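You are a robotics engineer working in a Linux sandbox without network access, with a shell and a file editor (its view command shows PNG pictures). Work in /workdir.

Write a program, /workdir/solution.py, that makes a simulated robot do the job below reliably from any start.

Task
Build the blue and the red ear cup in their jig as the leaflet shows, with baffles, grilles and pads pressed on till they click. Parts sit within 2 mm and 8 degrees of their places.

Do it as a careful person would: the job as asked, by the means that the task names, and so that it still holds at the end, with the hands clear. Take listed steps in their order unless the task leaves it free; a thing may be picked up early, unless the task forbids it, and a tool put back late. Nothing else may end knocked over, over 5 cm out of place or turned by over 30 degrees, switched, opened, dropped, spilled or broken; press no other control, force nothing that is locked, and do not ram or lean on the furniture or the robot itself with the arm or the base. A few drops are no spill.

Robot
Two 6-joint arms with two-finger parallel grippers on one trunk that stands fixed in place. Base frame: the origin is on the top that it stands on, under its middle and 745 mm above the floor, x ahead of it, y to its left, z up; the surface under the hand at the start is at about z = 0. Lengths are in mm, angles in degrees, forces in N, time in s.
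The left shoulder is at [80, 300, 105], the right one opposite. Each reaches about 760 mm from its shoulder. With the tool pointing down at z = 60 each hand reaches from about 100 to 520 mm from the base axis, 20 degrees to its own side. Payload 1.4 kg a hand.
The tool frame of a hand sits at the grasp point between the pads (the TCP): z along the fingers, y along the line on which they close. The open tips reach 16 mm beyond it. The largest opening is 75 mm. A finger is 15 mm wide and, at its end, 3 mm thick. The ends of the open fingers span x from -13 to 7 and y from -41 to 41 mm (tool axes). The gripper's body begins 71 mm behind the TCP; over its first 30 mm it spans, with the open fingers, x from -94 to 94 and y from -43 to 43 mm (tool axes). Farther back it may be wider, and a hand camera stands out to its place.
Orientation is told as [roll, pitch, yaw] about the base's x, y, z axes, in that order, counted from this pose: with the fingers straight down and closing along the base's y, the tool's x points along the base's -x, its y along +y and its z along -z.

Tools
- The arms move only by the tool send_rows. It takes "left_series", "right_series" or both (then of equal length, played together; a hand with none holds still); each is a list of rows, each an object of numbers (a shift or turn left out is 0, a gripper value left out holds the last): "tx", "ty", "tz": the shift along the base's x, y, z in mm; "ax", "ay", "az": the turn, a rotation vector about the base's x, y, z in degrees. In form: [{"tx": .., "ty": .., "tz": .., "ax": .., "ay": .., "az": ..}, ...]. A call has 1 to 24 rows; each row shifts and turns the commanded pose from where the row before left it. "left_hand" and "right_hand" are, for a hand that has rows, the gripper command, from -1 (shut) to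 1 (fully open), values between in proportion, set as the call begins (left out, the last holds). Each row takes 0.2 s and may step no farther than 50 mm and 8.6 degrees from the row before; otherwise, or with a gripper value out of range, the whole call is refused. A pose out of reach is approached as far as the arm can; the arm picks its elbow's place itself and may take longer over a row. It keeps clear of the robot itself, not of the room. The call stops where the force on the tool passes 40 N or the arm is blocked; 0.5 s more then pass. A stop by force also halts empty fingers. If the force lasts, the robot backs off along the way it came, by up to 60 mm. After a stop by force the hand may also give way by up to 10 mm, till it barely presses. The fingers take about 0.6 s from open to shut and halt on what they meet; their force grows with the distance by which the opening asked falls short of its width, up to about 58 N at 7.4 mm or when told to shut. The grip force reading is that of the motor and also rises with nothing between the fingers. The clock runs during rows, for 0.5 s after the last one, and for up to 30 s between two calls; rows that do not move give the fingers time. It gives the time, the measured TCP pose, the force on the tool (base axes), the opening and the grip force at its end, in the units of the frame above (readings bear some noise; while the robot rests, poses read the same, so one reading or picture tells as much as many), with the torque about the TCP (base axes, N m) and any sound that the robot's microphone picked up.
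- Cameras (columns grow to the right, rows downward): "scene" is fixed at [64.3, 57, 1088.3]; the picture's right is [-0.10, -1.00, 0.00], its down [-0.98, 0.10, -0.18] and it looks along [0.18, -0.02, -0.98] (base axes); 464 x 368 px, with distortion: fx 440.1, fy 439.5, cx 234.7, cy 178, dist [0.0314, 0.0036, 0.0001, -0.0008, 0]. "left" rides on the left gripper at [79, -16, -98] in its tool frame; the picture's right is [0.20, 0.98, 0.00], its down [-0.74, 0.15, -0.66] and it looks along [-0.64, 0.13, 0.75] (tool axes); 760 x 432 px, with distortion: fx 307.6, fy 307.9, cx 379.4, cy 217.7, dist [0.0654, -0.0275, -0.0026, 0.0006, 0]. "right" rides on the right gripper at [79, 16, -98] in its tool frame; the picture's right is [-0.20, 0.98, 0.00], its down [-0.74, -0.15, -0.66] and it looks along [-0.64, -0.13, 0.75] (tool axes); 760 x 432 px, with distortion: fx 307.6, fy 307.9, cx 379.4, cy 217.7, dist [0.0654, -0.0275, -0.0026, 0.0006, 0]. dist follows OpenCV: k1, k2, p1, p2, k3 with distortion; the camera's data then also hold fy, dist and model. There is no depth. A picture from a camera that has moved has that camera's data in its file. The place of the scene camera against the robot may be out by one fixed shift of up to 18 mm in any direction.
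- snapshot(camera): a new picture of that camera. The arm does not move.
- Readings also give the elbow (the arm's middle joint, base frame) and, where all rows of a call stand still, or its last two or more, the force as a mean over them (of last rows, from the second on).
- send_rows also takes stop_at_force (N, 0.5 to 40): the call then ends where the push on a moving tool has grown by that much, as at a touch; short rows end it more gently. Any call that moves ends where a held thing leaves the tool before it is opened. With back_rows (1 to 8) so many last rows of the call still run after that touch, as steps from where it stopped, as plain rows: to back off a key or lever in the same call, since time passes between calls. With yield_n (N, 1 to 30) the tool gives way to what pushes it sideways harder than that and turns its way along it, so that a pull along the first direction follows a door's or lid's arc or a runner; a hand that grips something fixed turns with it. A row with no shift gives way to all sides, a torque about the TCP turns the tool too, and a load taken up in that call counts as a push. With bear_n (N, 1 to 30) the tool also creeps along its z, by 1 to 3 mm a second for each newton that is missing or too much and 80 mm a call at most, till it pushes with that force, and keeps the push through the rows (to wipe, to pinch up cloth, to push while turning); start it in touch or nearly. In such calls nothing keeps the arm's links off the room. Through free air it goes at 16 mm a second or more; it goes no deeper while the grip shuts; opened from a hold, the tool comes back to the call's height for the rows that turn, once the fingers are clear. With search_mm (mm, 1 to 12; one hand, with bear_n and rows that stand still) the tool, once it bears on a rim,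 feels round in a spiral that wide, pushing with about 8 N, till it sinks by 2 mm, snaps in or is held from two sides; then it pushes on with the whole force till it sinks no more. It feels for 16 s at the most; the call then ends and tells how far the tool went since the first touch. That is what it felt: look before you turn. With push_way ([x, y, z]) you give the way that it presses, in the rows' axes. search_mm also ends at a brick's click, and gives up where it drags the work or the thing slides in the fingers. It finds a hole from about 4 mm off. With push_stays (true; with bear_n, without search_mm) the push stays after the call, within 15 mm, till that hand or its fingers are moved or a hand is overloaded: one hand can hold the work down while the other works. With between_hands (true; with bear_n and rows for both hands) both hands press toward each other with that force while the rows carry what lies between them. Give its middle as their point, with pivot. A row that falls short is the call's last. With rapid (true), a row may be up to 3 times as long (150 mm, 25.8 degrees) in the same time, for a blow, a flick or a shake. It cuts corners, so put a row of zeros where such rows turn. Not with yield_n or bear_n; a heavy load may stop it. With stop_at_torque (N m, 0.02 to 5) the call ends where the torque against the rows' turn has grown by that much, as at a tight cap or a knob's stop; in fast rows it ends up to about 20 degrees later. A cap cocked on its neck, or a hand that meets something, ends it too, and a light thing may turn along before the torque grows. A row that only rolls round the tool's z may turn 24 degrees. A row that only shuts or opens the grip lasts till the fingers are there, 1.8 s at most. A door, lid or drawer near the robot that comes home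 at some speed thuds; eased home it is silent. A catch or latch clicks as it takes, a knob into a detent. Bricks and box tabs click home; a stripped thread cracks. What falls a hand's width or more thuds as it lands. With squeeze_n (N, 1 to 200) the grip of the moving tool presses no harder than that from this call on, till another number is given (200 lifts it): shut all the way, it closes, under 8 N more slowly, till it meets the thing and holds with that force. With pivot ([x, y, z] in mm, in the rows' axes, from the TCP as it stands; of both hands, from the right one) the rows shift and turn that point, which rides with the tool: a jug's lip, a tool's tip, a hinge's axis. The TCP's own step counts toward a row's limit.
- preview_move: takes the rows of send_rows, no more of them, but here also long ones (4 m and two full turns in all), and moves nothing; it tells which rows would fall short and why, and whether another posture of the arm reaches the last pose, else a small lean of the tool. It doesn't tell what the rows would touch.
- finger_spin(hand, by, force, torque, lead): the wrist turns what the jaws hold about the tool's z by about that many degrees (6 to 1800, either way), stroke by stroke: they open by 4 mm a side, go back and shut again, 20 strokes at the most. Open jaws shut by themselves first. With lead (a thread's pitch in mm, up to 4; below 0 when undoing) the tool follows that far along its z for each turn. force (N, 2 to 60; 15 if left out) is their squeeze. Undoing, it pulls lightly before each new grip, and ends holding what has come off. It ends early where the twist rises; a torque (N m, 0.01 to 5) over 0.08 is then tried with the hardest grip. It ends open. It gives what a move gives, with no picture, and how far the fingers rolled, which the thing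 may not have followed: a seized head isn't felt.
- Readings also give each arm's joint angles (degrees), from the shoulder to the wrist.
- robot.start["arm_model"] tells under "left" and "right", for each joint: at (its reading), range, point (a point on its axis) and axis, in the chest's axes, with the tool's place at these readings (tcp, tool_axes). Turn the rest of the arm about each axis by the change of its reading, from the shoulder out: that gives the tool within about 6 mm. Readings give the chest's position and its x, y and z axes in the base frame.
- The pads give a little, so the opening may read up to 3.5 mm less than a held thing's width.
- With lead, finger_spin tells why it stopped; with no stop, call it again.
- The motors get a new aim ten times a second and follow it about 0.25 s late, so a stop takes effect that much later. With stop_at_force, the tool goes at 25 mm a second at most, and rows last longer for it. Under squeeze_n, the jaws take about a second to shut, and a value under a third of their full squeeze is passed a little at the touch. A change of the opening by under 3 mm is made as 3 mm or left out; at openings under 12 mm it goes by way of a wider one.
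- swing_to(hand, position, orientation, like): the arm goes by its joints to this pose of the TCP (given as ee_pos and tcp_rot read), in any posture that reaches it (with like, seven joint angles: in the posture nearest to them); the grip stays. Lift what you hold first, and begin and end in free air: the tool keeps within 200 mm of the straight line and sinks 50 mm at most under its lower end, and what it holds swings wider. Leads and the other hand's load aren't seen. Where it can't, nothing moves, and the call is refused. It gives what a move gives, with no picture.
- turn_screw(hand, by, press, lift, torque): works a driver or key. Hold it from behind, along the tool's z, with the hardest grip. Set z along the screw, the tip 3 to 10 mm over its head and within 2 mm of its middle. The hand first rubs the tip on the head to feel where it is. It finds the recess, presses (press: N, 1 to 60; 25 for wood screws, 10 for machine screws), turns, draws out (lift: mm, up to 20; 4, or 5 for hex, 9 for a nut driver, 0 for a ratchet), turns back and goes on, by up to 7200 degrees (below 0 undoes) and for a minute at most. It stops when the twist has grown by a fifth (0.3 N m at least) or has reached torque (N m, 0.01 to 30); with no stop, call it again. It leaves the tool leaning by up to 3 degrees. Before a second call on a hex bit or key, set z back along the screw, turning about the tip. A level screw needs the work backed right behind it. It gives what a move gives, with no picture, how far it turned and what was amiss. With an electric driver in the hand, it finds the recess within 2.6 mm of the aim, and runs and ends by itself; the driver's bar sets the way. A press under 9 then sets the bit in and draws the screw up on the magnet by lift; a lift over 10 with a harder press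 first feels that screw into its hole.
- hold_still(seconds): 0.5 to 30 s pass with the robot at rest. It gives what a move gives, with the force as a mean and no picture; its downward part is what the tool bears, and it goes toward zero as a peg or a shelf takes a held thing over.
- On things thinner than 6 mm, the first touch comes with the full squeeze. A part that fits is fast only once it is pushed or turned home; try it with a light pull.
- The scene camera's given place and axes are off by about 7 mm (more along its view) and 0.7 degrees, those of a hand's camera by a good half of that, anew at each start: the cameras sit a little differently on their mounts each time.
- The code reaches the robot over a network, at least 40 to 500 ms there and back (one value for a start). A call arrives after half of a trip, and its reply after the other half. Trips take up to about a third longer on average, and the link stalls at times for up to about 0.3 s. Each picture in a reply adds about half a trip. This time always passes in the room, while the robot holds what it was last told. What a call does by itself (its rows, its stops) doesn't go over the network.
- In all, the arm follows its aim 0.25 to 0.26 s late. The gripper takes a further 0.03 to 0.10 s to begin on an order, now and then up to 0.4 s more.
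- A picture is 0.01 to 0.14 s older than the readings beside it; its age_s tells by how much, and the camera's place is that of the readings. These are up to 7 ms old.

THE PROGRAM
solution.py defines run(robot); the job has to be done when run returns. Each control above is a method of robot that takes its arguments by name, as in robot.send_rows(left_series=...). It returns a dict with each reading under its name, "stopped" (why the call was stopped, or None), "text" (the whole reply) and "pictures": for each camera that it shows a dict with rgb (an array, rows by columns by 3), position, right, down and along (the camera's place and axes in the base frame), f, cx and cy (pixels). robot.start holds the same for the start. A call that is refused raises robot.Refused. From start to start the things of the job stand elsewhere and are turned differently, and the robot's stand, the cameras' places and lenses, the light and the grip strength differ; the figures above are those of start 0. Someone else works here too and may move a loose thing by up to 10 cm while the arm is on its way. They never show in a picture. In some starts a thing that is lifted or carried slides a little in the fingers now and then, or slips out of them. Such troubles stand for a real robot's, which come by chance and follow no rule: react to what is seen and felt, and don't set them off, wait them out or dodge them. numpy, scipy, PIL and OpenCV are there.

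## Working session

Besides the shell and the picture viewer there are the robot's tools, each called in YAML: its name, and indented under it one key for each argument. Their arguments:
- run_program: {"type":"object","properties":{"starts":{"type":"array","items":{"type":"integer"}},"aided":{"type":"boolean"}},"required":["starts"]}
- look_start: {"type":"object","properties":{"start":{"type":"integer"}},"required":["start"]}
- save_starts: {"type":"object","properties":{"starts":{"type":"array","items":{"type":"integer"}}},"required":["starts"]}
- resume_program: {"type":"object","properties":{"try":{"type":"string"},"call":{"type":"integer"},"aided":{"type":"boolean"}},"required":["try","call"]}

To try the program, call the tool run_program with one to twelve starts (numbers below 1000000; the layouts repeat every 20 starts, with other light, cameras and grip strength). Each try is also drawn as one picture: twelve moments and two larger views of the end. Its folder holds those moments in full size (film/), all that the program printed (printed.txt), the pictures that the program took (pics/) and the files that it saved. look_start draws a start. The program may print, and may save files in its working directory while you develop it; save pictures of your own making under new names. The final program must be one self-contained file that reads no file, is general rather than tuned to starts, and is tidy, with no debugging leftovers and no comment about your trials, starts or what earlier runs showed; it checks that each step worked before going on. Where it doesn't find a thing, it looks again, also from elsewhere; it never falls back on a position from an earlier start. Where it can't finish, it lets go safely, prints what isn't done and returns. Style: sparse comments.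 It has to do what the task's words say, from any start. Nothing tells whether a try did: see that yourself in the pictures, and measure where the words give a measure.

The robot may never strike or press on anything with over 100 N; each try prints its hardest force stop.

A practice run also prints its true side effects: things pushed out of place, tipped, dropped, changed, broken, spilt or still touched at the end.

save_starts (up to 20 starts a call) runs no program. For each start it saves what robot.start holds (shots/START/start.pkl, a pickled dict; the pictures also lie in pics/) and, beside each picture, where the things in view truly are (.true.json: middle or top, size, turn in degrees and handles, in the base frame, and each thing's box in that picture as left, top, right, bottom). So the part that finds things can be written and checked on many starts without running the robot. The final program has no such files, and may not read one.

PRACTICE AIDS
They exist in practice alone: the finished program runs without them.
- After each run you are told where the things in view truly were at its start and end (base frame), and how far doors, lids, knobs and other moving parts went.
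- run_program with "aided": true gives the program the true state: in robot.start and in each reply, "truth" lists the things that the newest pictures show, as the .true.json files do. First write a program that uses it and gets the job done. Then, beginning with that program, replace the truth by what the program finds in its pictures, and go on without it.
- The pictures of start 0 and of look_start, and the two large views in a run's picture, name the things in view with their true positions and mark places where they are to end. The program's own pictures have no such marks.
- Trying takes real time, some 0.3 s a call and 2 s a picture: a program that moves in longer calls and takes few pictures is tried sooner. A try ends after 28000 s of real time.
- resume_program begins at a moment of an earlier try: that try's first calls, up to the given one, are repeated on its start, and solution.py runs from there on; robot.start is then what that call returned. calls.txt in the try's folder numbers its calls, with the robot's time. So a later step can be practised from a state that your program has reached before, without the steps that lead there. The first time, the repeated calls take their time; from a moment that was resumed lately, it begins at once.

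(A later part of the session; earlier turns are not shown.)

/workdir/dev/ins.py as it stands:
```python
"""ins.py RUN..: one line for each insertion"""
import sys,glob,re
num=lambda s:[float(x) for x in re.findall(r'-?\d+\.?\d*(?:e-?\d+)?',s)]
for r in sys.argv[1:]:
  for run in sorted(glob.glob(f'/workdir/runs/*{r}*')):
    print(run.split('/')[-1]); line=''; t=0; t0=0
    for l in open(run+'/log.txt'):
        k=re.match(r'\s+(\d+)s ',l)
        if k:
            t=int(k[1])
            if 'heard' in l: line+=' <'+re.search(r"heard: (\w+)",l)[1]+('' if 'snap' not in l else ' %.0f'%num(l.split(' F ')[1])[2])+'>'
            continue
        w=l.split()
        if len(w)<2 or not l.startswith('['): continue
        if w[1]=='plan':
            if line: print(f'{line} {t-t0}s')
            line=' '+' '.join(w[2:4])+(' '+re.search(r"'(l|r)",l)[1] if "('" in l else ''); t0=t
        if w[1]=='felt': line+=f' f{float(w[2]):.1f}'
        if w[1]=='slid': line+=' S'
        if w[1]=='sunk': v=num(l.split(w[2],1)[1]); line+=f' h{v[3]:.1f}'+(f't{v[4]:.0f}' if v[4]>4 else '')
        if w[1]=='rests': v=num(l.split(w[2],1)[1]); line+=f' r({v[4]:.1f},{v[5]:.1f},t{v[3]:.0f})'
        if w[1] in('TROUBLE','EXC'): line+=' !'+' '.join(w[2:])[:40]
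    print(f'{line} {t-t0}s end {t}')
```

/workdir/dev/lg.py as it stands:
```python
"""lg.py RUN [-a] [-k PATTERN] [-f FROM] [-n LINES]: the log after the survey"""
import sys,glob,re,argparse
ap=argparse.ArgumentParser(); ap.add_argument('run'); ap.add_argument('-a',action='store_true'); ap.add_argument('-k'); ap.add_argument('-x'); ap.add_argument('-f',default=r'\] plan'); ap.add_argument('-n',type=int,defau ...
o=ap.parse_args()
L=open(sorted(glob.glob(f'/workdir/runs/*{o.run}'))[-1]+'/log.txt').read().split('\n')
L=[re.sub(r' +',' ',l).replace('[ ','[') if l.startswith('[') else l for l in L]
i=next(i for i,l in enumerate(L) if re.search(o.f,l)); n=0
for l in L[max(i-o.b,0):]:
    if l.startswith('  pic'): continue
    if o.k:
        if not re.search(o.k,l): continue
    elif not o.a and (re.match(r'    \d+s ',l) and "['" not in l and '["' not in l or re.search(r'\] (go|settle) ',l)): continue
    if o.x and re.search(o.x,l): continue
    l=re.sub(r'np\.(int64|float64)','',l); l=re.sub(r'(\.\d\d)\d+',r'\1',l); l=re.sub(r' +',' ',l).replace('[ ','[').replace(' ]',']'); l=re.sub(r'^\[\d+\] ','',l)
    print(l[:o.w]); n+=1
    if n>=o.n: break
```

```bash
cd /workdir; cat src/c_pic.py src/d_jig.py
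```

```text
# ---------------------------------------------------------------- pictures

# A finger's outline as it shows, in the tool's frame, y counted outward from its pad.
FINGER = np.array([[6.1, 20.6, -45.3], [6, 7.6, -13.8], [6, 2.8, 13.7], [6, 0.2, 13.7], [-6.5, -0.2, 13.7],
                   [-46.7, 1.8, -32.3]])
FINGER_ROOT = np.array([[6.1, 24, -60.3], [6.1, 2, -60.3], [-30, 24, -60.3], [-70, 3, -52.3], [-46.7, 12, -32.3],
                        [-6.5, 2.8, 13.7]])


def camera_frame(data):
    return frame(nearest_rotation(np.array([data["right"], data["down"], data["along"]]).T), data["position"])


def finger_points(shape, gap, side):
    return (shape + Y * (gap if gap > 0.5 else -2.2) / 2) * [1, side, 1]


class Picture:
    """A hand camera's picture with the arm's state when it was taken."""

    def __init__(self, data, arm):
        self.arm, self.raw = arm, np.ascontiguousarray(data["rgb"])
        self.focus, self.centre = np.array([data["f"], data["fy"]]), np.array([data["cx"], data["cy"]])
        self.lens = np.array(data["dist"], float)
        self.angles, self.lag, self.gap = arm.angles.copy(), arm.lag, arm.gap
        self.jig_view = None
        self.update()

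    def update(self):
        self.tool = self.arm.pose_at(self.angles, self.lag)
        self.pose = self.tool @ self.arm.mount
        self.free = self.free_of_hand()

    def pixels(self, seen):
        """Pixels of points given in the camera's frame."""
        depth = np.maximum(seen[..., 2], 1e-3)
        x, y = seen[..., 0] / depth, seen[..., 1] / depth
        r = np.minimum(x * x + y * y, 2.6)
        k1, k2, p1, p2, k3 = self.lens
        g = 1 + r * (k1 + r * (k2 + r * k3))
        bent = np.stack([x * g + 2 * p1 * x * y + p2 * (r + 2 * x * x),
                         y * g + p1 * (r + 2 * y * y) + 2 * p2 * x * y], -1)
        return np.clip(bent * self.focus + self.centre, -9000, 9000)

    def project(self, points):
        return self.pixels((points - self.pose[:3, 3]) @ self.pose[:3, :3])

    def scale_at(self, point):
        """Pixels per millimetre."""
        return self.focus[0] / max((point - self.pose[:3, 3]) @ self.pose[:3, 2], 30)

    def on_level(self, pixels, z):
        K = np.array([[self.focus[0], 0, self.centre[0]], [0, self.focus[1], self.centre[1]], [0, 0, 1]])
        flat = cv2.undistortPoints(np.array(pixels, float).reshape(-1, 1, 2), K, self.lens)[:, 0]
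        rays = np.c_[flat, np.ones(len(flat))] @ self.pose[:3, :3].T
        return self.pose[:3, 3] + rays * ((z - self.pose[2, 3]) / np.minimum(rays[:, 2], -1e-3))[:, None]

    def free_of_hand(self):
        mask = np.ones(self.raw.shape[:2], np.uint8)
        to_camera = inverse(self.arm.mount)
        for side in (1, -1):
            corners = finger_points(np.vstack([FINGER, FINGER_ROOT]), self.gap, side)
            for piece in (corners[[1, 2, 3, 4, 5, 11]], corners[[0, 1, 3, 5, 6, 7, 8, 9]]):
                outline = cv2.convexHull(np.int32(self.pixels(apply(to_camera, piece)) * 8))
                cv2.fillConvexPoly(mask, outline, 0, cv2.LINE_8, 3)
        mask[-90:, 60:-60] = 0
        mask[:2] = mask[-2:] = mask[:, :2] = mask[:, -2:] = 0
        return cv2.erode(mask, np.ones((5, 5), np.uint8))

    def sample(self, image, pixels, how=cv2.INTER_LINEAR):
        flat = np.float32(pixels).reshape(-1, 2)
        padded = np.zeros((-(-max(len(flat), 1) // 256) * 256, 2), np.float32)
        padded[:len(flat)] = flat
        values = cv2.remap(image, padded.reshape(-1, 256, 2), None, how)
        return values.reshape((-1,) + image.shape[2:])[:len(flat)].reshape(pixels.shape[:-1] + image.shape[2:])

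    def colours(self, pixels):
        return self.sample(self.raw, pixels) * self.arm.gains

    def roughness(self):
        grey = cv2.GaussianBlur(np.float32(self.raw).mean(-1), (0, 0), 0.8)
        return ramp(np.hypot(*np.gradient(grey)) / (grey + 20), 0.01, 0.05)

    @cached_property
    def unspeckled(self):
        """The picture with small dark spots filled in; thin dark lines stay."""
        strokes = [cv2.line(np.zeros((19, 19), np.uint8), (9 - x, 9 - y), (9 + x, 9 + y), 1)
                   for x, y, _ in np.rint(ring(9, 0, 16)[:8]).astype(int).tolist()]
        return np.min([cv2.morphologyEx(self.raw, cv2.MORPH_CLOSE, stroke) for stroke in strokes], 0)

    def shows(self, pixels):
        return self.sample(self.free, pixels, cv2.INTER_NEAREST) > 0

    def across_edges(self, pixels, normals, reach, perforated=False):
        """Colours along short lines across edges, with their rates of change."""
        steps = np.arange(-reach - 2.5, reach + 2.51, 0.5)
        line = pixels[:, None] + steps[:, None] * normals[:, None]
        along = normals[:, None, ::-1] * [0.8, -0.8]
        image = self.unspeckled if perforated else self.raw
        colour = sum(np.float32(self.sample(image, line + k * along, cv2.INTER_CUBIC)) for k in (-1, 0, 1))
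        colour *= self.arm.gains / 3
        return steps, colour, gaussian_filter1d(colour, 1.3, axis=1, order=1) * 2


def best_edges(steps, strength, trust=1.0):
    """Offset and strength of the best edge on each line."""
    reach = steps[-1] - 2.5
    inner = strength[:, 1:-1]
    peaks = np.zeros_like(strength)
    peaks[:, 1:-1] = inner * ((inner >= strength[:, :-2]) & (inner >= strength[:, 2:]))
    peaks = np.maximum(peaks, 0) * trust * (np.abs(steps) <= reach)
    k = np.clip(np.argmax(np.sqrt(peaks) * np.exp(-0.35 * (steps / reach) ** 2), 1), 1, len(steps) - 2)
    rows = np.arange(len(k))
    a, b, c = strength[rows, k - 1], strength[rows, k], strength[rows, k + 1]
    return steps[k] + np.clip(0.25 * (a - c) / np.minimum(a - 2 * b + c, -1e-6), -0.5, 0.5), peaks[rows, k]


def edge_normals(project, points, ways, inward):
    """Pixels of edge points, and the unit normals there that point to the inner side."""
    pixels = project(points)
    normals = unit(project(points + 0.1 * ways) - pixels)[:, ::-1] * [-1, 1]
    side = np.sign(np.sum((project(points + 0.1 * inward) - pixels) * normals, 1))
    return pixels, normals * side[:, None]


def fit_pose(pose, misses, scale, prior, spread_of_prior):
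    """Robust least squares on misses(pose), in pixels; gives the pose and its information matrix."""
    stiffness = np.diag(1 / np.asarray(spread_of_prior, float) ** 2) if np.ndim(spread_of_prior) == 1 else spread_of_prior
    for _ in range(3):
        miss = misses(pose)
        J = np.array([(misses(nudged(pose, 0.02 * e)) - miss) / 0.02 for e in np.eye(6)]).T
        weight = 1 / (1 + (miss / scale) ** 2) ** 2 / (2 * scale) ** 2
        information = J.T @ (J * weight[:, None])
        pose = nudged(pose, np.linalg.solve(information + stiffness,
                                            stiffness @ step_between(pose, prior) - J.T @ (weight * miss)))
    return pose, information


def find_camera_mount(arm, pictures):
    """Fits the camera's place on the hand to the outline of the open fingers."""
    mean = Picture.__new__(Picture)
    mean.__dict__.update(pictures[0].__dict__, raw=np.mean([np.float32(p.raw) for p in pictures], 0))
    points, ways, inward = [], [], []
    for side in (1, -1):
        corners = finger_points(FINGER, np.median([p.gap for p in pictures]), side)
        p, w = spread(corners, (16, 12, 3, 5, 24), 0.15)
        points.append(p), ways.append(w), inward.append(corners[[1, 3, 5]].mean(0) - p)
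    points, ways, inward = np.vstack(points), np.vstack(ways), np.vstack(inward)
    tool = given = inverse(arm.given_mount)
    for reach in (32, 20, 10, 5, 3, 2, 2):
        pixels, normals = edge_normals(lambda p: mean.pixels(apply(tool, p)), points, ways, inward)
        steps, colour, change = mean.across_edges(pixels, normals, reach)
        offset, strength = best_edges(steps, -change[..., 1] / (colour[..., 1] + 15))
        good = strength > 0.03
        found = pixels + offset[:, None] * normals
        tool, _ = fit_pose(tool, lambda T: np.sum((mean.pixels(apply(T, points)) - found) * normals, 1)[good],
                           reach / 3, given, [8, 8, 8, 0.25, 0.25, 0.25])
    trace("mount", arm.side, (inverse(tool) - arm.given_mount)[:3, 3].round(1), np.mean(good & (np.abs(offset) < 1)).round(2))  # DEV
    if np.mean(good & (np.abs(offset) < 1)) < 0.6:
        raise Trouble("the %s fingers were not made out" % arm.side)
    arm.mount = inverse(tool)


# ---------------------------------------------------------------- the jig

JIG_TOP = 8.0
JIG_HALF = np.array([49.4, 104.2])
NEST_Y = {"blue": 52.0, "red": -52.0}
NEST_OUTER, NEST_INNER, NEST_HEIGHT = 32.0, 27.7, 6.5
LABEL_X, LABEL_HALF = (-47.3, -34.1), 17.0


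def jig_edges():
    """Points, directions and kinds (0 plate, 1 label, 2 and 3 a nest's outer and inner rim) of the jig's edges."""
    x, y = JIG_HALF
    pieces = [spread([(x, y, 0), (-x, y, 0), (-x, -y, 0), (x, -y, 0), (x, y, 0)], (20, 40, 20, 40), 0.04) + (0,)]
    for middle in NEST_Y.values():
        (near, far), low, high = LABEL_X, middle - LABEL_HALF, middle + LABEL_HALF
        pieces.append(spread([(near, low, 0), (far, low, 0), (far, high, 0), (near, high, 0)], (4, 10, 4), 0.15) + (1,))
        for kind, radius, way in ((2, NEST_OUTER, 1), (3, NEST_INNER, -1)):
            pieces.append((ring(radius, NEST_HEIGHT) + middle * Y, way * np.cross(Z, ring(1)), kind))
    return (np.vstack([p[0] for p in pieces]), np.vstack([p[1] for p in pieces]),
            np.concatenate([np.full(len(p[0]), p[2]) for p in pieces]))


JIG_EDGES = jig_edges()


def spot_jig(picture):
    """A first guess at the jig's pose: a pale plate with a blue and a red label, on the green top."""
    cell = 3.0
    xs, ys = np.arange(60, 560, cell), np.arange(-400, 400, cell)
    pixels = picture.project(np.stack(np.broadcast_arrays(xs[:, None], ys, JIG_TOP), -1))
    colour, shown = picture.colours(pixels) + 4, picture.shows(pixels)
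    r, g, b = np.moveaxis(colour / colour.sum(-1, keepdims=True), -1, 0)
    layers = [np.float32(layer * shown) for layer in (
        (np.ptp([r, g, b], axis=0) < 0.09) & (colour.mean(-1) > 75), g - r > 0.12, b - r > 0.22, r - g > 0.25)]
    layers[1] *= g > b
    layers[2] *= b > g
    u, v = np.meshgrid(np.arange(-26, 27) * cell, np.arange(-44, 45) * cell, indexing="ij")
    best = (0, None)
    for yaw in range(-15, 16, 3):
        x, y = apply(frame(turn(-Z * yaw)), np.stack([u, v, 0 * u], -1)).transpose(2, 0, 1)[:2]
        outside = np.maximum(np.abs(x) - JIG_HALF[0], np.abs(y) - JIG_HALF[1])
        labels = [(np.abs(x - np.mean(LABEL_X)) < 9) & (np.abs(y - middle) < 20) for middle in NEST_Y.values()]
        masks = [outside < 0, (outside > 0) & (outside < 20)] + labels
        score = 1
        for layer, mask in zip(layers, masks):
            score = score * (0.1 + cv2.filter2D(layer, -1, np.float32(mask / mask.sum()), borderType=cv2.BORDER_CONSTANT))
        i, j = np.unravel_index(np.argmax(score), score.shape)
        if score[i, j] > best[0]:
            best = (score[i, j], frame(turn(Z * yaw), (xs[i], ys[j], JIG_TOP)))
    return best


def fit_jig(picture, guess, reaches, leeway, hidden=None):
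    """The jig's pose as this picture sees it, its information matrix, and how many edge points agree."""
    points, ways, kinds = JIG_EDGES
    pose = guess
    for reach in reaches:
        pixels, normals = edge_normals(lambda p: picture.project(apply(pose, p)), points, ways, np.cross(Z, ways))
        steps, colour, change = picture.across_edges(pixels, normals, reach)
        kind = kinds[:, None]
        strength = np.where(kind == 0, change[..., ::2].mean(-1), np.where(kind == 1, -change[..., 1], change.mean(-1)))
        outer, inner = np.roll(colour, 5, 1), np.roll(colour, -5, 1)
        pale = np.where(kind == 1, outer.min(-1) / (outer.max(-1) + 1), inner.min(-1) / (inner.max(-1) + 1))
        green = ramp((outer[..., 1] - outer[..., 0]) / (outer.sum(-1) + 10), 0.0, 0.06)
        offset, strength = best_edges(steps, strength, ramp(pale, 0.55, 0.75) * np.where(kind == 0, 0.3 + 0.7 * green, 1))
        found = pixels + offset[:, None] * normals
        shown = picture.shows(pixels) & picture.shows(found) & ((kinds < 2) | (reach < 6))
        if hidden is not None:
            shown &= ~hidden(apply(pose, points))
        good = shown & (strength > 4)
        if good.sum() < 30:
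            return guess, np.zeros((6, 6)), 0, 0.0

        def misses(T):
            return np.sum((picture.project(apply(T, points[good])) - found[good]) * normals[good], 1)

        pose, information = fit_pose(pose, misses, max(reach / 3, 0.6), guess, leeway)
    agreeing = int(np.sum(np.abs(misses(pose)) < 0.6))
    return pose, information, agreeing, agreeing / shown.sum()


def balance_colours(arm, pictures, jig):
    """Scales the camera's colours so that the jig's plate looks a light grey."""
    plate = apply(jig, np.stack(np.broadcast_arrays(np.arange(-30, 46, 5.0)[:, None], np.arange(-100, 101, 5), 0), -1))
    seen = []
    for picture in pictures:
        pixels = picture.project(plate)
        seen.append(picture.sample(picture.raw, pixels)[picture.shows(pixels)] + 1.0)
    seen = np.vstack(seen)
    clear = seen[seen.max(1) < 250]
    arm.gains = np.float32(190 / np.median(seen[:, 1]) / np.median(clear / clear[:, 1:2], 0))


def calibrate(arms, pictures, jig):
    """Fits the arms' errors and the jig's place to all views of the jig; gives the jig's pose."""
    count = len(ERROR_SPREAD)
    views = [p for p in pictures if p.jig_view is not None]
    stiffness = np.diag(np.r_[np.tile(1 / ERROR_SPREAD ** 2, len(arms)), 1e-6, 1e-6, 1e-4])
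    for _ in range(4):
        A = stiffness.copy()
        b = -stiffness @ np.concatenate([arm.errors for arm in arms] + [np.zeros(3)])
        for i, arm in enumerate(arms):
            # The readings are within a few millimetres where the arm starts.
            drift = [(arm.modelled(arm.zero, 0, arm.errors + 0.02 * e) - arm.rest)[:3, 3] for e in np.eye(count + 1, count)]
            J, own = (drift[:-1] - drift[-1]).T / 0.02, slice(count * i, count * (i + 1))
            A[own, own] += J.T @ J / 9
            b[own] -= J.T @ drift[-1] / 9
        for picture in views:
            arm, (seen, information) = picture.arm, picture.jig_view

            def misses(errors):
                return step_between(jig, arm.modelled(picture.angles, picture.lag, errors) @ arm.mount @ seen)

            miss = misses(arm.errors)
            J = np.zeros((6, len(b)))
            first = count * arms.index(arm)
            J[:, first:first + count] = np.array([misses(arm.errors + 0.02 * e) - miss for e in np.eye(count)]).T / 0.02
            J[[0, 1, 5], [-3, -2, -1]] = -1
            weight = np.linalg.inv(np.linalg.inv(information + 1e-4 * np.eye(6)) + np.diag([0.1] * 3 + [0.01] * 3))
            weight /= max(1, np.sqrt(miss @ weight @ miss) / 4)
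            A += J.T @ weight @ J
            b -= J.T @ weight @ miss
        change = np.linalg.solve(A, b)
        for i, arm in enumerate(arms):
            arm.errors = arm.errors + change[count * i:count * (i + 1)]
        jig = nudged(jig, np.r_[change[-3:-1], 0, 0, 0, change[-1]])
    for picture in pictures:
        picture.update()
    return jig
```

```bash
cd /workdir; python dev/ins.py 029 030 031 032 033 034 035 036 2>/dev/null | grep -E "baffle|grille|pad" | cut -c1-190
```

```text
 aside pad r 34s
 baffle blue l h1.9 r(-0.1,1.0,t1) <snap 16> r(-0.2,-0.1,t0) 58s
 baffle red r h1.4 r(-0.2,1.0,t0) <snap 28> r(0.5,1.0,t0) 66s
 baffle blue l h1.2 r(0.1,1.9,t0) <snap 17> r(0.2,0.8,t0) 61s
 baffle red r h2.0 r(-0.1,0.1,t2) <snap 29> r(0.3,-1.4,t0) 66s
 grille blue l h2.4 r(-0.1,1.8,t0) <snap 27> r(0.0,0.6,t0) 59s
 grille red r h1.4 r(0.2,1.3,t0) <snap 30> r(-0.0,0.9,t0) 63s
 pad blue l S S h4.1t6 r(-0.4,3.6,t1) r(-0.5,4.0,t1) r(0.6,1.4,t0) r(-0.1,2.3,t0) r(-1.2,3.6,t0) r(-0.6,4.9,t1) r(-0.7,4.5,t1) r(0.5,0.7,t0) r(-0.9,1.7,t0) <snap 20> r(-0.2,0.9,t0) 108s
 pad red r S h1.1 r(0.6,0.9,t0) <snap 24> r(0.1,1.3,t0) 60s end 1082
 baffle blue l S h1.4 r(0.3,0.8,t2) <snap 24> r(0.0,-0.0,t0) 61s
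 baffle red r h0.9 r(-0.2,1.1,t1) <snap 15> r(0.4,0.6,t0) 71s
 grille blue l S h1.9 r(-0.2,1.6,t0) <snap 23> r(0.1,1.9,t1) r(0.1,0.5,t0) 56s
 grille red r h5.1 h1.8 r(0.2,1.2,t0) <snap 29> r(0.0,0.7,t0) 90s
 pad blue l h1.7 r(0.0,2.2,t0) <snap 22> r(-0.0,1.4,t0) 65s
 pad red r !the right arm was stopped (stopped in ro 13s
 pad red r 0s
 aside pad r 60s
 pad red r h1.7 r(-0.0,1.9,t0) <snap 22> r(-0.0,1.3,t0) 72s end 1105
 baffle blue l h1.9 r(-0.3,1.5,t0) <snap 22> r(0.0,0.0,t0) 51s
 baffle red r h0.2 r(-0.5,0.7,t0) <snap 30> r(0.1,-0.5,t0) 59s
 grille blue l h1.4 r(-0.1,1.2,t0) <snap 22> r(-0.1,2.5,t0) r(-0.0,0.8,t0) 60s
 grille red r S h2.4 r(0.3,1.4,t0) <snap 28> r(0.2,0.8,t0) 58s
 pad blue l h0.3 r(-0.3,0.9,t0) <snap 21> r(0.1,1.4,t0) 55s
 pad red r h1.1 r(0.1,1.8,t0) <snap 16> r(-0.1,1.0,t0) 61s end 968
 baffle blue l h1.8 r(-0.1,1.2,t0) <snap 23> r(-0.1,-0.2,t0) 57s
 baffle red r h2.4 r(0.5,-0.2,t2) <snap 30> r(0.5,-1.8,t0) 67s
 grille blue l h1.2 r(-0.0,1.4,t0) <snap 18> r(-0.0,0.8,t0) 56s
 grille red r h3.0 r(-0.2,0.5,t0) <snap 18> r(0.1,0.5,t0) 46s
 pad blue l S h1.2 r(-0.1,1.1,t0) <snap 24> r(-0.2,0.4,t0) 71s
 pad red r h-0.2 r(0.0,0.2,t0) <snap 28> r(0.0,-0.6,t0) 65s end 1062
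 baffle blue l h2.2 r(0.1,1.1,t0) r(0.2,0.8,t0) <snap 22> r(0.5,-1.7,t0) 85s
 baffle red r h0.3 r(-0.1,-0.3,t2) <snap 28> r(-0.0,-0.3,t0) 61s
 grille blue r !a grille is not where it was 29s
 grille blue l h0.9 r(-0.1,2.0,t0) r(-0.0,1.8,t0) <snap 22> r(0.0,0.5,t0) 98s
 grille red r S !a grille sits badly in the fingers 39s
 grille red r h1.3 r(-0.2,1.4,t0) <snap 23> r(-0.1,0.8,t0) 63s
 pad blue r !there is no clear way to a pad 0s
 pad blue r !there is no clear way to a pad 0s
 pad blue l S h4.6t8 r(-0.4,4.1,t0) r(-0.0,4.5,t1) r(0.0,4.5,t1) r(0.1,3.8,t1) r(0.5,2.2,t0) r(0.0,5.1,t0) r(0.8,4.6,t0) !a pad does not sit well in the blue cup 131s
 pad blue r S S h4.8t7 S h4.7t8 r(0.3,4.1,t0) r(0.1,3.7,t1) r(0.6,3.5,t1) r(0.3,1.5,t0) r(-0.1,3.5,t1) r(-0.5,2.8,t0) <snap 27> r(-0.3,1.1,t0) 131s
 pad red r S h2.7t8 r(-0.1,1.4,t0) <snap 22> r(-0.1,1.1,t0) 63s end 1355
 baffle blue l h1.1 r(-0.1,0.0,t1) <snap 22> r(-0.0,-1.3,t0) 50s
 baffle red r h1.3 r(0.1,0.2,t2) <snap 17> r(0.1,-0.3,t0) 48s
 grille blue l h1.4 r(0.0,1.2,t0) <snap 28> r(-0.1,0.7,t0) 58s
 grille red r h2.0 r(0.0,1.1,t0) <snap 29> r(0.1,0.6,t0) 54s
 pad blue l h1.6 r(-0.5,1.0,t0) <snap 22> r(-0.2,0.6,t0) 66s
 pad red r h1.4 r(0.6,0.9,t0) <snap 24> r(0.1,1.1,t0) 57s end 896
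 baffle blue l h2.0 r(-0.2,1.3,t1) <snap 23> r(0.3,0.9,t0) 62s
 baffle red r S h1.4 r(0.1,0.7,t0) <snap 21> r(0.1,-0.6,t0) 70s
 grille blue l h2.1 r(0.0,1.2,t0) <snap 23> r(-0.0,2.5,t0) r(0.0,0.7,t0) 68s
 grille red r h2.3 r(-0.1,0.9,t0) <snap 23> r(0.2,0.9,t2) 62s
 pad blue l h1.1 r(-0.1,1.9,t0) <snap 16> r(-0.1,1.1,t0) 58s
 pad red r S h1.0 r(0.6,0.3,t0) <snap 23> r(0.6,-0.5,t0) 70s end 1342
 aside pad r 40s
 baffle blue l h2.2 r(-0.3,0.6,t0) <snap 28> r(-0.1,-0.3,t0) 69s
 baffle red r h1.1 r(0.1,0.3,t0) <snap 22> r(-0.1,-0.3,t0) 55s
 grille blue l h5.6 h5.7 h5.6 h5.9 h5.7 h5.8 h5.9 h5.7 h5.8 h2.1 r(0.2,1.9,t0) <snap 16> r(0.0,0.9,t0) 533s
 grille red r S h5.5 h1.2 r(-0.4,1.1,t0) <snap 29> r(0.0,0.8,t0) 74s
 pad blue l h7.4 h7.4 h7.3 h7.1 h7.4 h7.1 S h1.6 r(-0.3,2.2,t0) <snap 28> r(-0.3,1.0,t0) 375s
 pad red r S h0.3 r(-0.1,1.6,t0) <snap 24> r(-0.2,0.8,t0) 66s end 2970
```

```bash
cd /workdir; python dev/ins.py 036 | cut -c1-220
```

```text
036_start61
 shell blue l h0.8 r(0.1,0.1,t0) 64s
 shell red r h-0.2 r(0.1,-1.9,t1) 44s
 lens blue l f0.8 h0.3 r(0.3,0.6,t0) 75s
 lens red r f0.2 h0.2 r(-0.1,0.3,t0) 85s
 board blue l S f0.6 h-0.0 r(-0.3,-0.2,t0) 74s
 board red r f-1.0 h0.3 r(0.2,-0.1,t0) 55s
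 baffle blue l S h1.0 r(-0.2,1.3,t0) <snap 28> r(-0.1,-0.0,t0) 73s
 baffle red r h1.7 r(0.3,0.5,t0) <snap 24> r(0.5,-0.9,t0) 67s
 driver blue l f-0.7 h1.6 r(0.1,0.2,t0) 83s
 driver red r f-1.0 h1.8 r(-0.3,-0.1,t0) 68s
 grille blue l h1.9 r(-0.0,1.1,t0) <snap 27> r(-0.1,0.8,t0) 90s
 grille red r h1.1 r(0.0,1.0,t0) <snap 23> r(-0.0,0.6,t0) 69s
 pad blue l h0.3 r(-0.2,1.8,t0) <snap 27> r(-0.2,1.1,t0) 101s
 pad red r h0.9 r(0.6,0.3,t0) <snap 24> r(0.2,0.5,t0) 75s end 1230
036_start62
 shell blue l h1.0 r(-0.1,-0.4,t0) 66s
 aside driver r 53s
 shell red r S h0.2 r(0.4,-2.7,t0) r(-0.4,-1.3,t0) r(0.6,-1.2,t0) 70s
 lens blue r f1.6 S h2.0 f1.7 h-0.2 r(-0.1,0.4,t0) 86s
 lens red r S f1.1 h0.1 r(0.1,0.1,t0) 64s
 board blue l f-0.3 h0.3 r(-0.5,-0.1,t0) 52s
 board red r f0.9 h0.0 r(0.7,0.1,t0) 56s
 baffle blue l h2.1 r(-0.4,1.1,t0) <snap 24> r(-0.2,0.0,t0) 66s
 baffle red r h1.8 r(0.2,1.3,t0) <snap 23> r(0.5,0.2,t0) 62s
 driver blue l f-0.6 h1.6 r(0.2,0.6,t0) 61s
 driver red r f-1.5 h1.2 r(0.1,0.5,t0) 58s
 grille blue l h1.1 r(0.1,2.3,t0) <snap 23> r(-0.1,0.8,t0) 69s
 grille red r S h1.6 r(0.2,1.6,t0) <snap 29> r(0.1,1.0,t0) 64s
 pad blue r S h4.0t11 r(-0.3,4.0,t2) <snap 16> r(-0.1,3.3,t1) 56s
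 pad red r h0.3 r(0.4,0.8,t0) <snap 18> r(-0.1,0.4,t0) 50s end 1093
036_start63
 shell blue l h0.9 r(-0.1,-0.3,t0) 38s
 shell red r h-0.5 r(0.7,-1.7,t0) 53s
 lens blue l f1.1 h0.3 r(-0.2,0.0,t0) 73s
 lens red l S f0.3 h0.4 r(0.5,0.5,t0) 78s
 board blue l f1.3 h0.0 r(0.2,-0.2,t0) 73s
 board red r 0s
 aside board r 45s
 board red r f0.1 h0.3 r(-0.7,0.7,t0) 52s
 baffle blue l h1.3 r(-0.8,-0.1,t2) <snap 28> r(-0.1,-0.0,t0) 70s
 baffle red r h0.1 r(0.4,-1.9,t0) !a baffle does not sit well in the red cu 132s
 baffle red 0s
 aside driver r S 75s
 baffle red 0s
 aside baffle !a baffle is not where it was !no baffle was found for the red cup !no baffle was found for the red cup !no baffle was found for the red cup !no baffle was found for the red cup !no baffle was found for the
036_start65
 aside driver l 29s
 shell blue l 0s
 aside shell l 48s
 shell blue l h0.4 r(-0.2,-1.5,t1) 38s
 aside board r 34s
 shell red r h-1.8 r(0.3,-2.2,t1) 35s
 lens blue l f1.4 h0.3 r(-0.3,0.4,t0) 74s
 lens red r f1.4 h0.3 r(0.1,-0.6,t0) 62s
 board blue l f0.7 h-0.0 r(-0.1,-0.1,t0) 50s
 board red r f0.0 h0.2 r(0.3,-0.1,t0) 50s
 baffle blue l h2.2 r(-0.2,0.8,t0) <snap 23> r(-0.0,-0.1,t0) 66s
 baffle red r h1.7 r(0.1,0.6,t0) <snap 21> r(0.1,-1.2,t0) 62s
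 driver blue l !the left arm was stopped (out of reach) 19s
 driver blue l f0.7 h0.7 r(0.1,0.2,t0) 52s
 driver red r f-1.5 h1.4 r(0.3,0.6,t0) 48s
 grille blue l h2.2 r(-0.2,1.6,t0) <snap 28> r(-0.1,0.7,t0) 64s
 grille red r S h1.9t9 S h6.4 h6.2 h6.6 h6.4 h6.1 h6.3 h5.9 h6.1 h6.4 h6.1 h6.5 h6.3 h6.5 !a grille does not go into the red cup 207s
 grille red r h1.2 r(-0.3,1.2,t0) <snap 22> r(-0.2,0.4,t0) 50s
 pad blue l h2.0 r(-0.6,2.3,t0) <snap 23> r(-0.2,1.3,t0) 56s
 pad red l !there is no clear way to a pad 3s
 pad red r S h2.2t7 r(-0.5,3.7,t1) <snap 22> r(-0.3,0.2,t1) 70s end 1293
036_start66
 aside lens r 57s
 shell blue r S h0.4 r(-0.1,-0.5,t0) 44s
 aside board l S 49s
 shell red r h-0.1 r(0.3,-1.7,t0) 56s
 lens blue l f1.7 h0.5 r(-0.3,0.4,t0) 64s
 lens red r f0.4 h0.5 r(-0.1,0.1,t0) 50s
 board blue r !there is no clear way to a board 3s
 board blue l S f0.7 h-0.2 r(-0.2,-0.0,t0) 81s
 board red r f-0.3 h0.1 r(0.4,-0.1,t0) 66s
 baffle blue l h1.1 r(0.1,0.5,t0) <snap 23> r(-0.1,-0.5,t0) 69s
 baffle red r S h1.7 r(0.3,0.4,t0) <snap 21> r(0.0,-0.4,t0) 58s
 driver blue r f-0.8 h1.5 r(-0.6,1.8,t5) r(-0.5,3.0,t4) r(-0.0,1.1,t4) r(-0.3,2.5,t4) r(-0.0,2.9,t5) r(0.1,2.6,t0) r(0.3,2.2,t4) !a driver does not sit well in the blue c 98s
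 driver blue l S f-1.6 h1.1 r(-0.5,0.5,t0) 93s
 driver red r S f-0.9 h2.1 r(0.4,0.3,t0) 44s
 grille blue l h2.3 r(-0.1,1.2,t0) <snap 21> r(-0.1,0.7,t0) 86s
 grille red r h2.0 r(-0.2,1.3,t0) <snap 24> r(0.1,0.6,t0) 58s
 pad blue l h1.0 r(-0.5,1.3,t0) <snap 23> r(-0.6,-0.0,t0) 72s
 pad red r S h1.8 r(0.2,1.7,t0) <snap 28> r(0.0,0.5,t0) 65s end 1273
036_start77
 aside board r 43s
 shell blue l S h0.8 r(-0.1,-0.1,t0) 45s
 shell red r h-0.1 r(0.7,-1.1,t0) 44s
 lens blue l f0.1 h0.6 r(0.3,0.5,t0) 71s
 lens red r f0.5 h0.1 r(-0.1,0.2,t0) 59s
 board blue l S f0.9 h-0.1 r(0.1,0.1,t0) 62s
 board red r f1.4 h-0.1 r(0.0,-0.3,t0) 55s
 baffle blue l h2.2 r(-0.2,1.4,t0) <snap 22> r(0.1,0.4,t0) 63s
 baffle red r h-0.0 r(-0.1,0.1,t0) <snap 22> r(0.1,-2.1,t0) 135s
 driver blue 0s
 aside driver !a driver is not where it was 205s
 driver blue l f-0.3 h1.9 r(0.5,0.7,t0) 207s
 driver red l f-0.9 h1.0 r(0.3,0.3,t0) 54s
 grille blue l h1.9 r(-0.2,1.3,t0) <snap 22> r(-0.1,0.7,t0) 65s
 grille red r h2.2 r(0.3,1.2,t0) <snap 22> r(0.3,0.7,t0) 63s
 pad blue l S h1.6 r(-0.4,0.6,t0) <snap 17> r(-0.2,1.3,t0) 62s
 pad red r S h-4.2t6 r(0.6,0.5,t0) <snap 23> r(0.5,0.3,t0) 77s end 1511
036_start78
 shell blue l h0.5 r(-0.1,-1.0,t0) 64s
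 aside pad r 50s
 aside driver l 36s
 shell red r h-0.5 r(0.1,-2.1,t1) 52s
 lens blue l S f1.1 h0.6 r(-0.1,0.2,t0) 69s
 lens red 36s
 aside lens l 55s
 lens red l S f2.7 h-0.1 r(0.2,0.0,t0) 56s
 board blue l f0.2 h0.3 r(-0.1,-0.3,t0) 65s
 board red l S f-0.8 h-0.5 r(0.5,-0.7,t0) 62s
 baffle blue l h2.0 r(-0.2,0.8,t0) <snap 22> r(0.1,-0.3,t0) 58s
 baffle red r h-0.2 r(0.4,-0.1,t2) <snap 22> r(0.6,-2.2,t0) 63s
 driver blue l f-1.5 h2.6 r(-0.1,0.7,t0) 56s
 driver red r f-0.7 h0.6 r(0.6,0.1,t0) 53s
 grille blue l h1.0 r(0.0,1.0,t0) <snap 27> r(-0.0,2.4,t1) 57s
 grille red r h1.5 r(0.1,0.9,t0) <snap 24> r(0.1,0.6,t0) 71s
 pad blue l S h1.6 r(-0.0,1.5,t0) <snap 22> r(-0.1,0.6,t0) 73s
 pad red r S S h0.5 r(0.4,1.4,t0) <snap 23> r(0.4,0.6,t0) 66s end 1208
036_start79
 shell blue l h0.8 r(-0.1,0.1,t0) 69s
 aside lens l 29s
 shell red r h-0.9 r(0.6,-1.7,t1) 51s
 lens blue r f0.8 h0.5 r(0.1,0.3,t0) 59s
 lens red r f0.2 h0.3 r(0.1,0.0,t0) 56s
 board blue l !a board is not where it was 24s
 board blue l f-0.6 S h6.0 f1.1 h0.9 r(0.5,0.8,t0) 74s
 board red r f0.7 h0.1 r(-0.2,-0.2,t0) 58s
 baffle blue l h1.3 r(-0.2,1.9,t0) <snap 23> r(-0.1,-0.2,t0) 72s
 baffle red r h1.4 r(0.2,0.0,t2) <snap 24> r(-0.0,-2.4,t0) 80s
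 driver blue l f1.0 h0.5 r(-0.5,1.1,t0) 98s
 driver red r 0s
 aside driver r 64s
 driver red r f-0.4 h1.2 r(0.3,0.8,t0) 47s
 grille blue l S h1.5 r(-0.3,1.8,t0) <snap 19> r(-0.1,0.8,t0) 58s
 grille red r S h1.9 r(0.1,0.6,t0) <snap 29> r(-0.1,0.7,t0) 73s
 pad blue l S h4.1t6 r(-0.8,3.6,t1) <snap 28> r(-0.4,0.9,t0) 65s
 pad red r h0.7 r(-0.1,1.6,t0) <snap 22> r(-0.2,0.9,t0) 71s end 1212
```

```bash
cd /workdir; python dev/ins.py 034 035 | cut -c1-220; python dev/lg.py 035_start0 -f "plan grille blue" -k "sunk|aim|sight grille" -n 30 -w 200
```

```text
034_start64Traceback (most recent call last):
  File "/workdir/dev/ins.py", line 7, in <module>
    for l in open(run+'/log.txt'):
             ~~~~^^^^^^^^^^^^^^^^
FileNotFoundError: [Errno 2] No such file or directory: '/workdir/runs/034_start64/log.txt'
Traceback (most recent call last):
  File "/workdir/dev/lg.py", line 5, in <module>
    L=open(sorted(glob.glob(f'/workdir/runs/*{o.run}'))[-1]+'/log.txt').read().split('\n')
      ~~~~^^^^^^^^^^^^^^^^^^^^^^^^^^^^^^^^^^^^^^^^^^^^^^^^^^^^^^^^^^^^^
FileNotFoundError: [Errno 2] No such file or directory: '/workdir/runs/035_start0/log.txt'
```

```bash
cd /workdir; for r in runs/029* runs/03[0-3]*; do [ -f $r/log.txt ] && grep -l "x" $r/log.txt >/dev/null && echo $r $(grep -c "sunk grille" $r/log.txt); done
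```

```text
runs/029_start57 0
runs/029_start58 0
runs/029_start59 0
runs/030_start78 0
```

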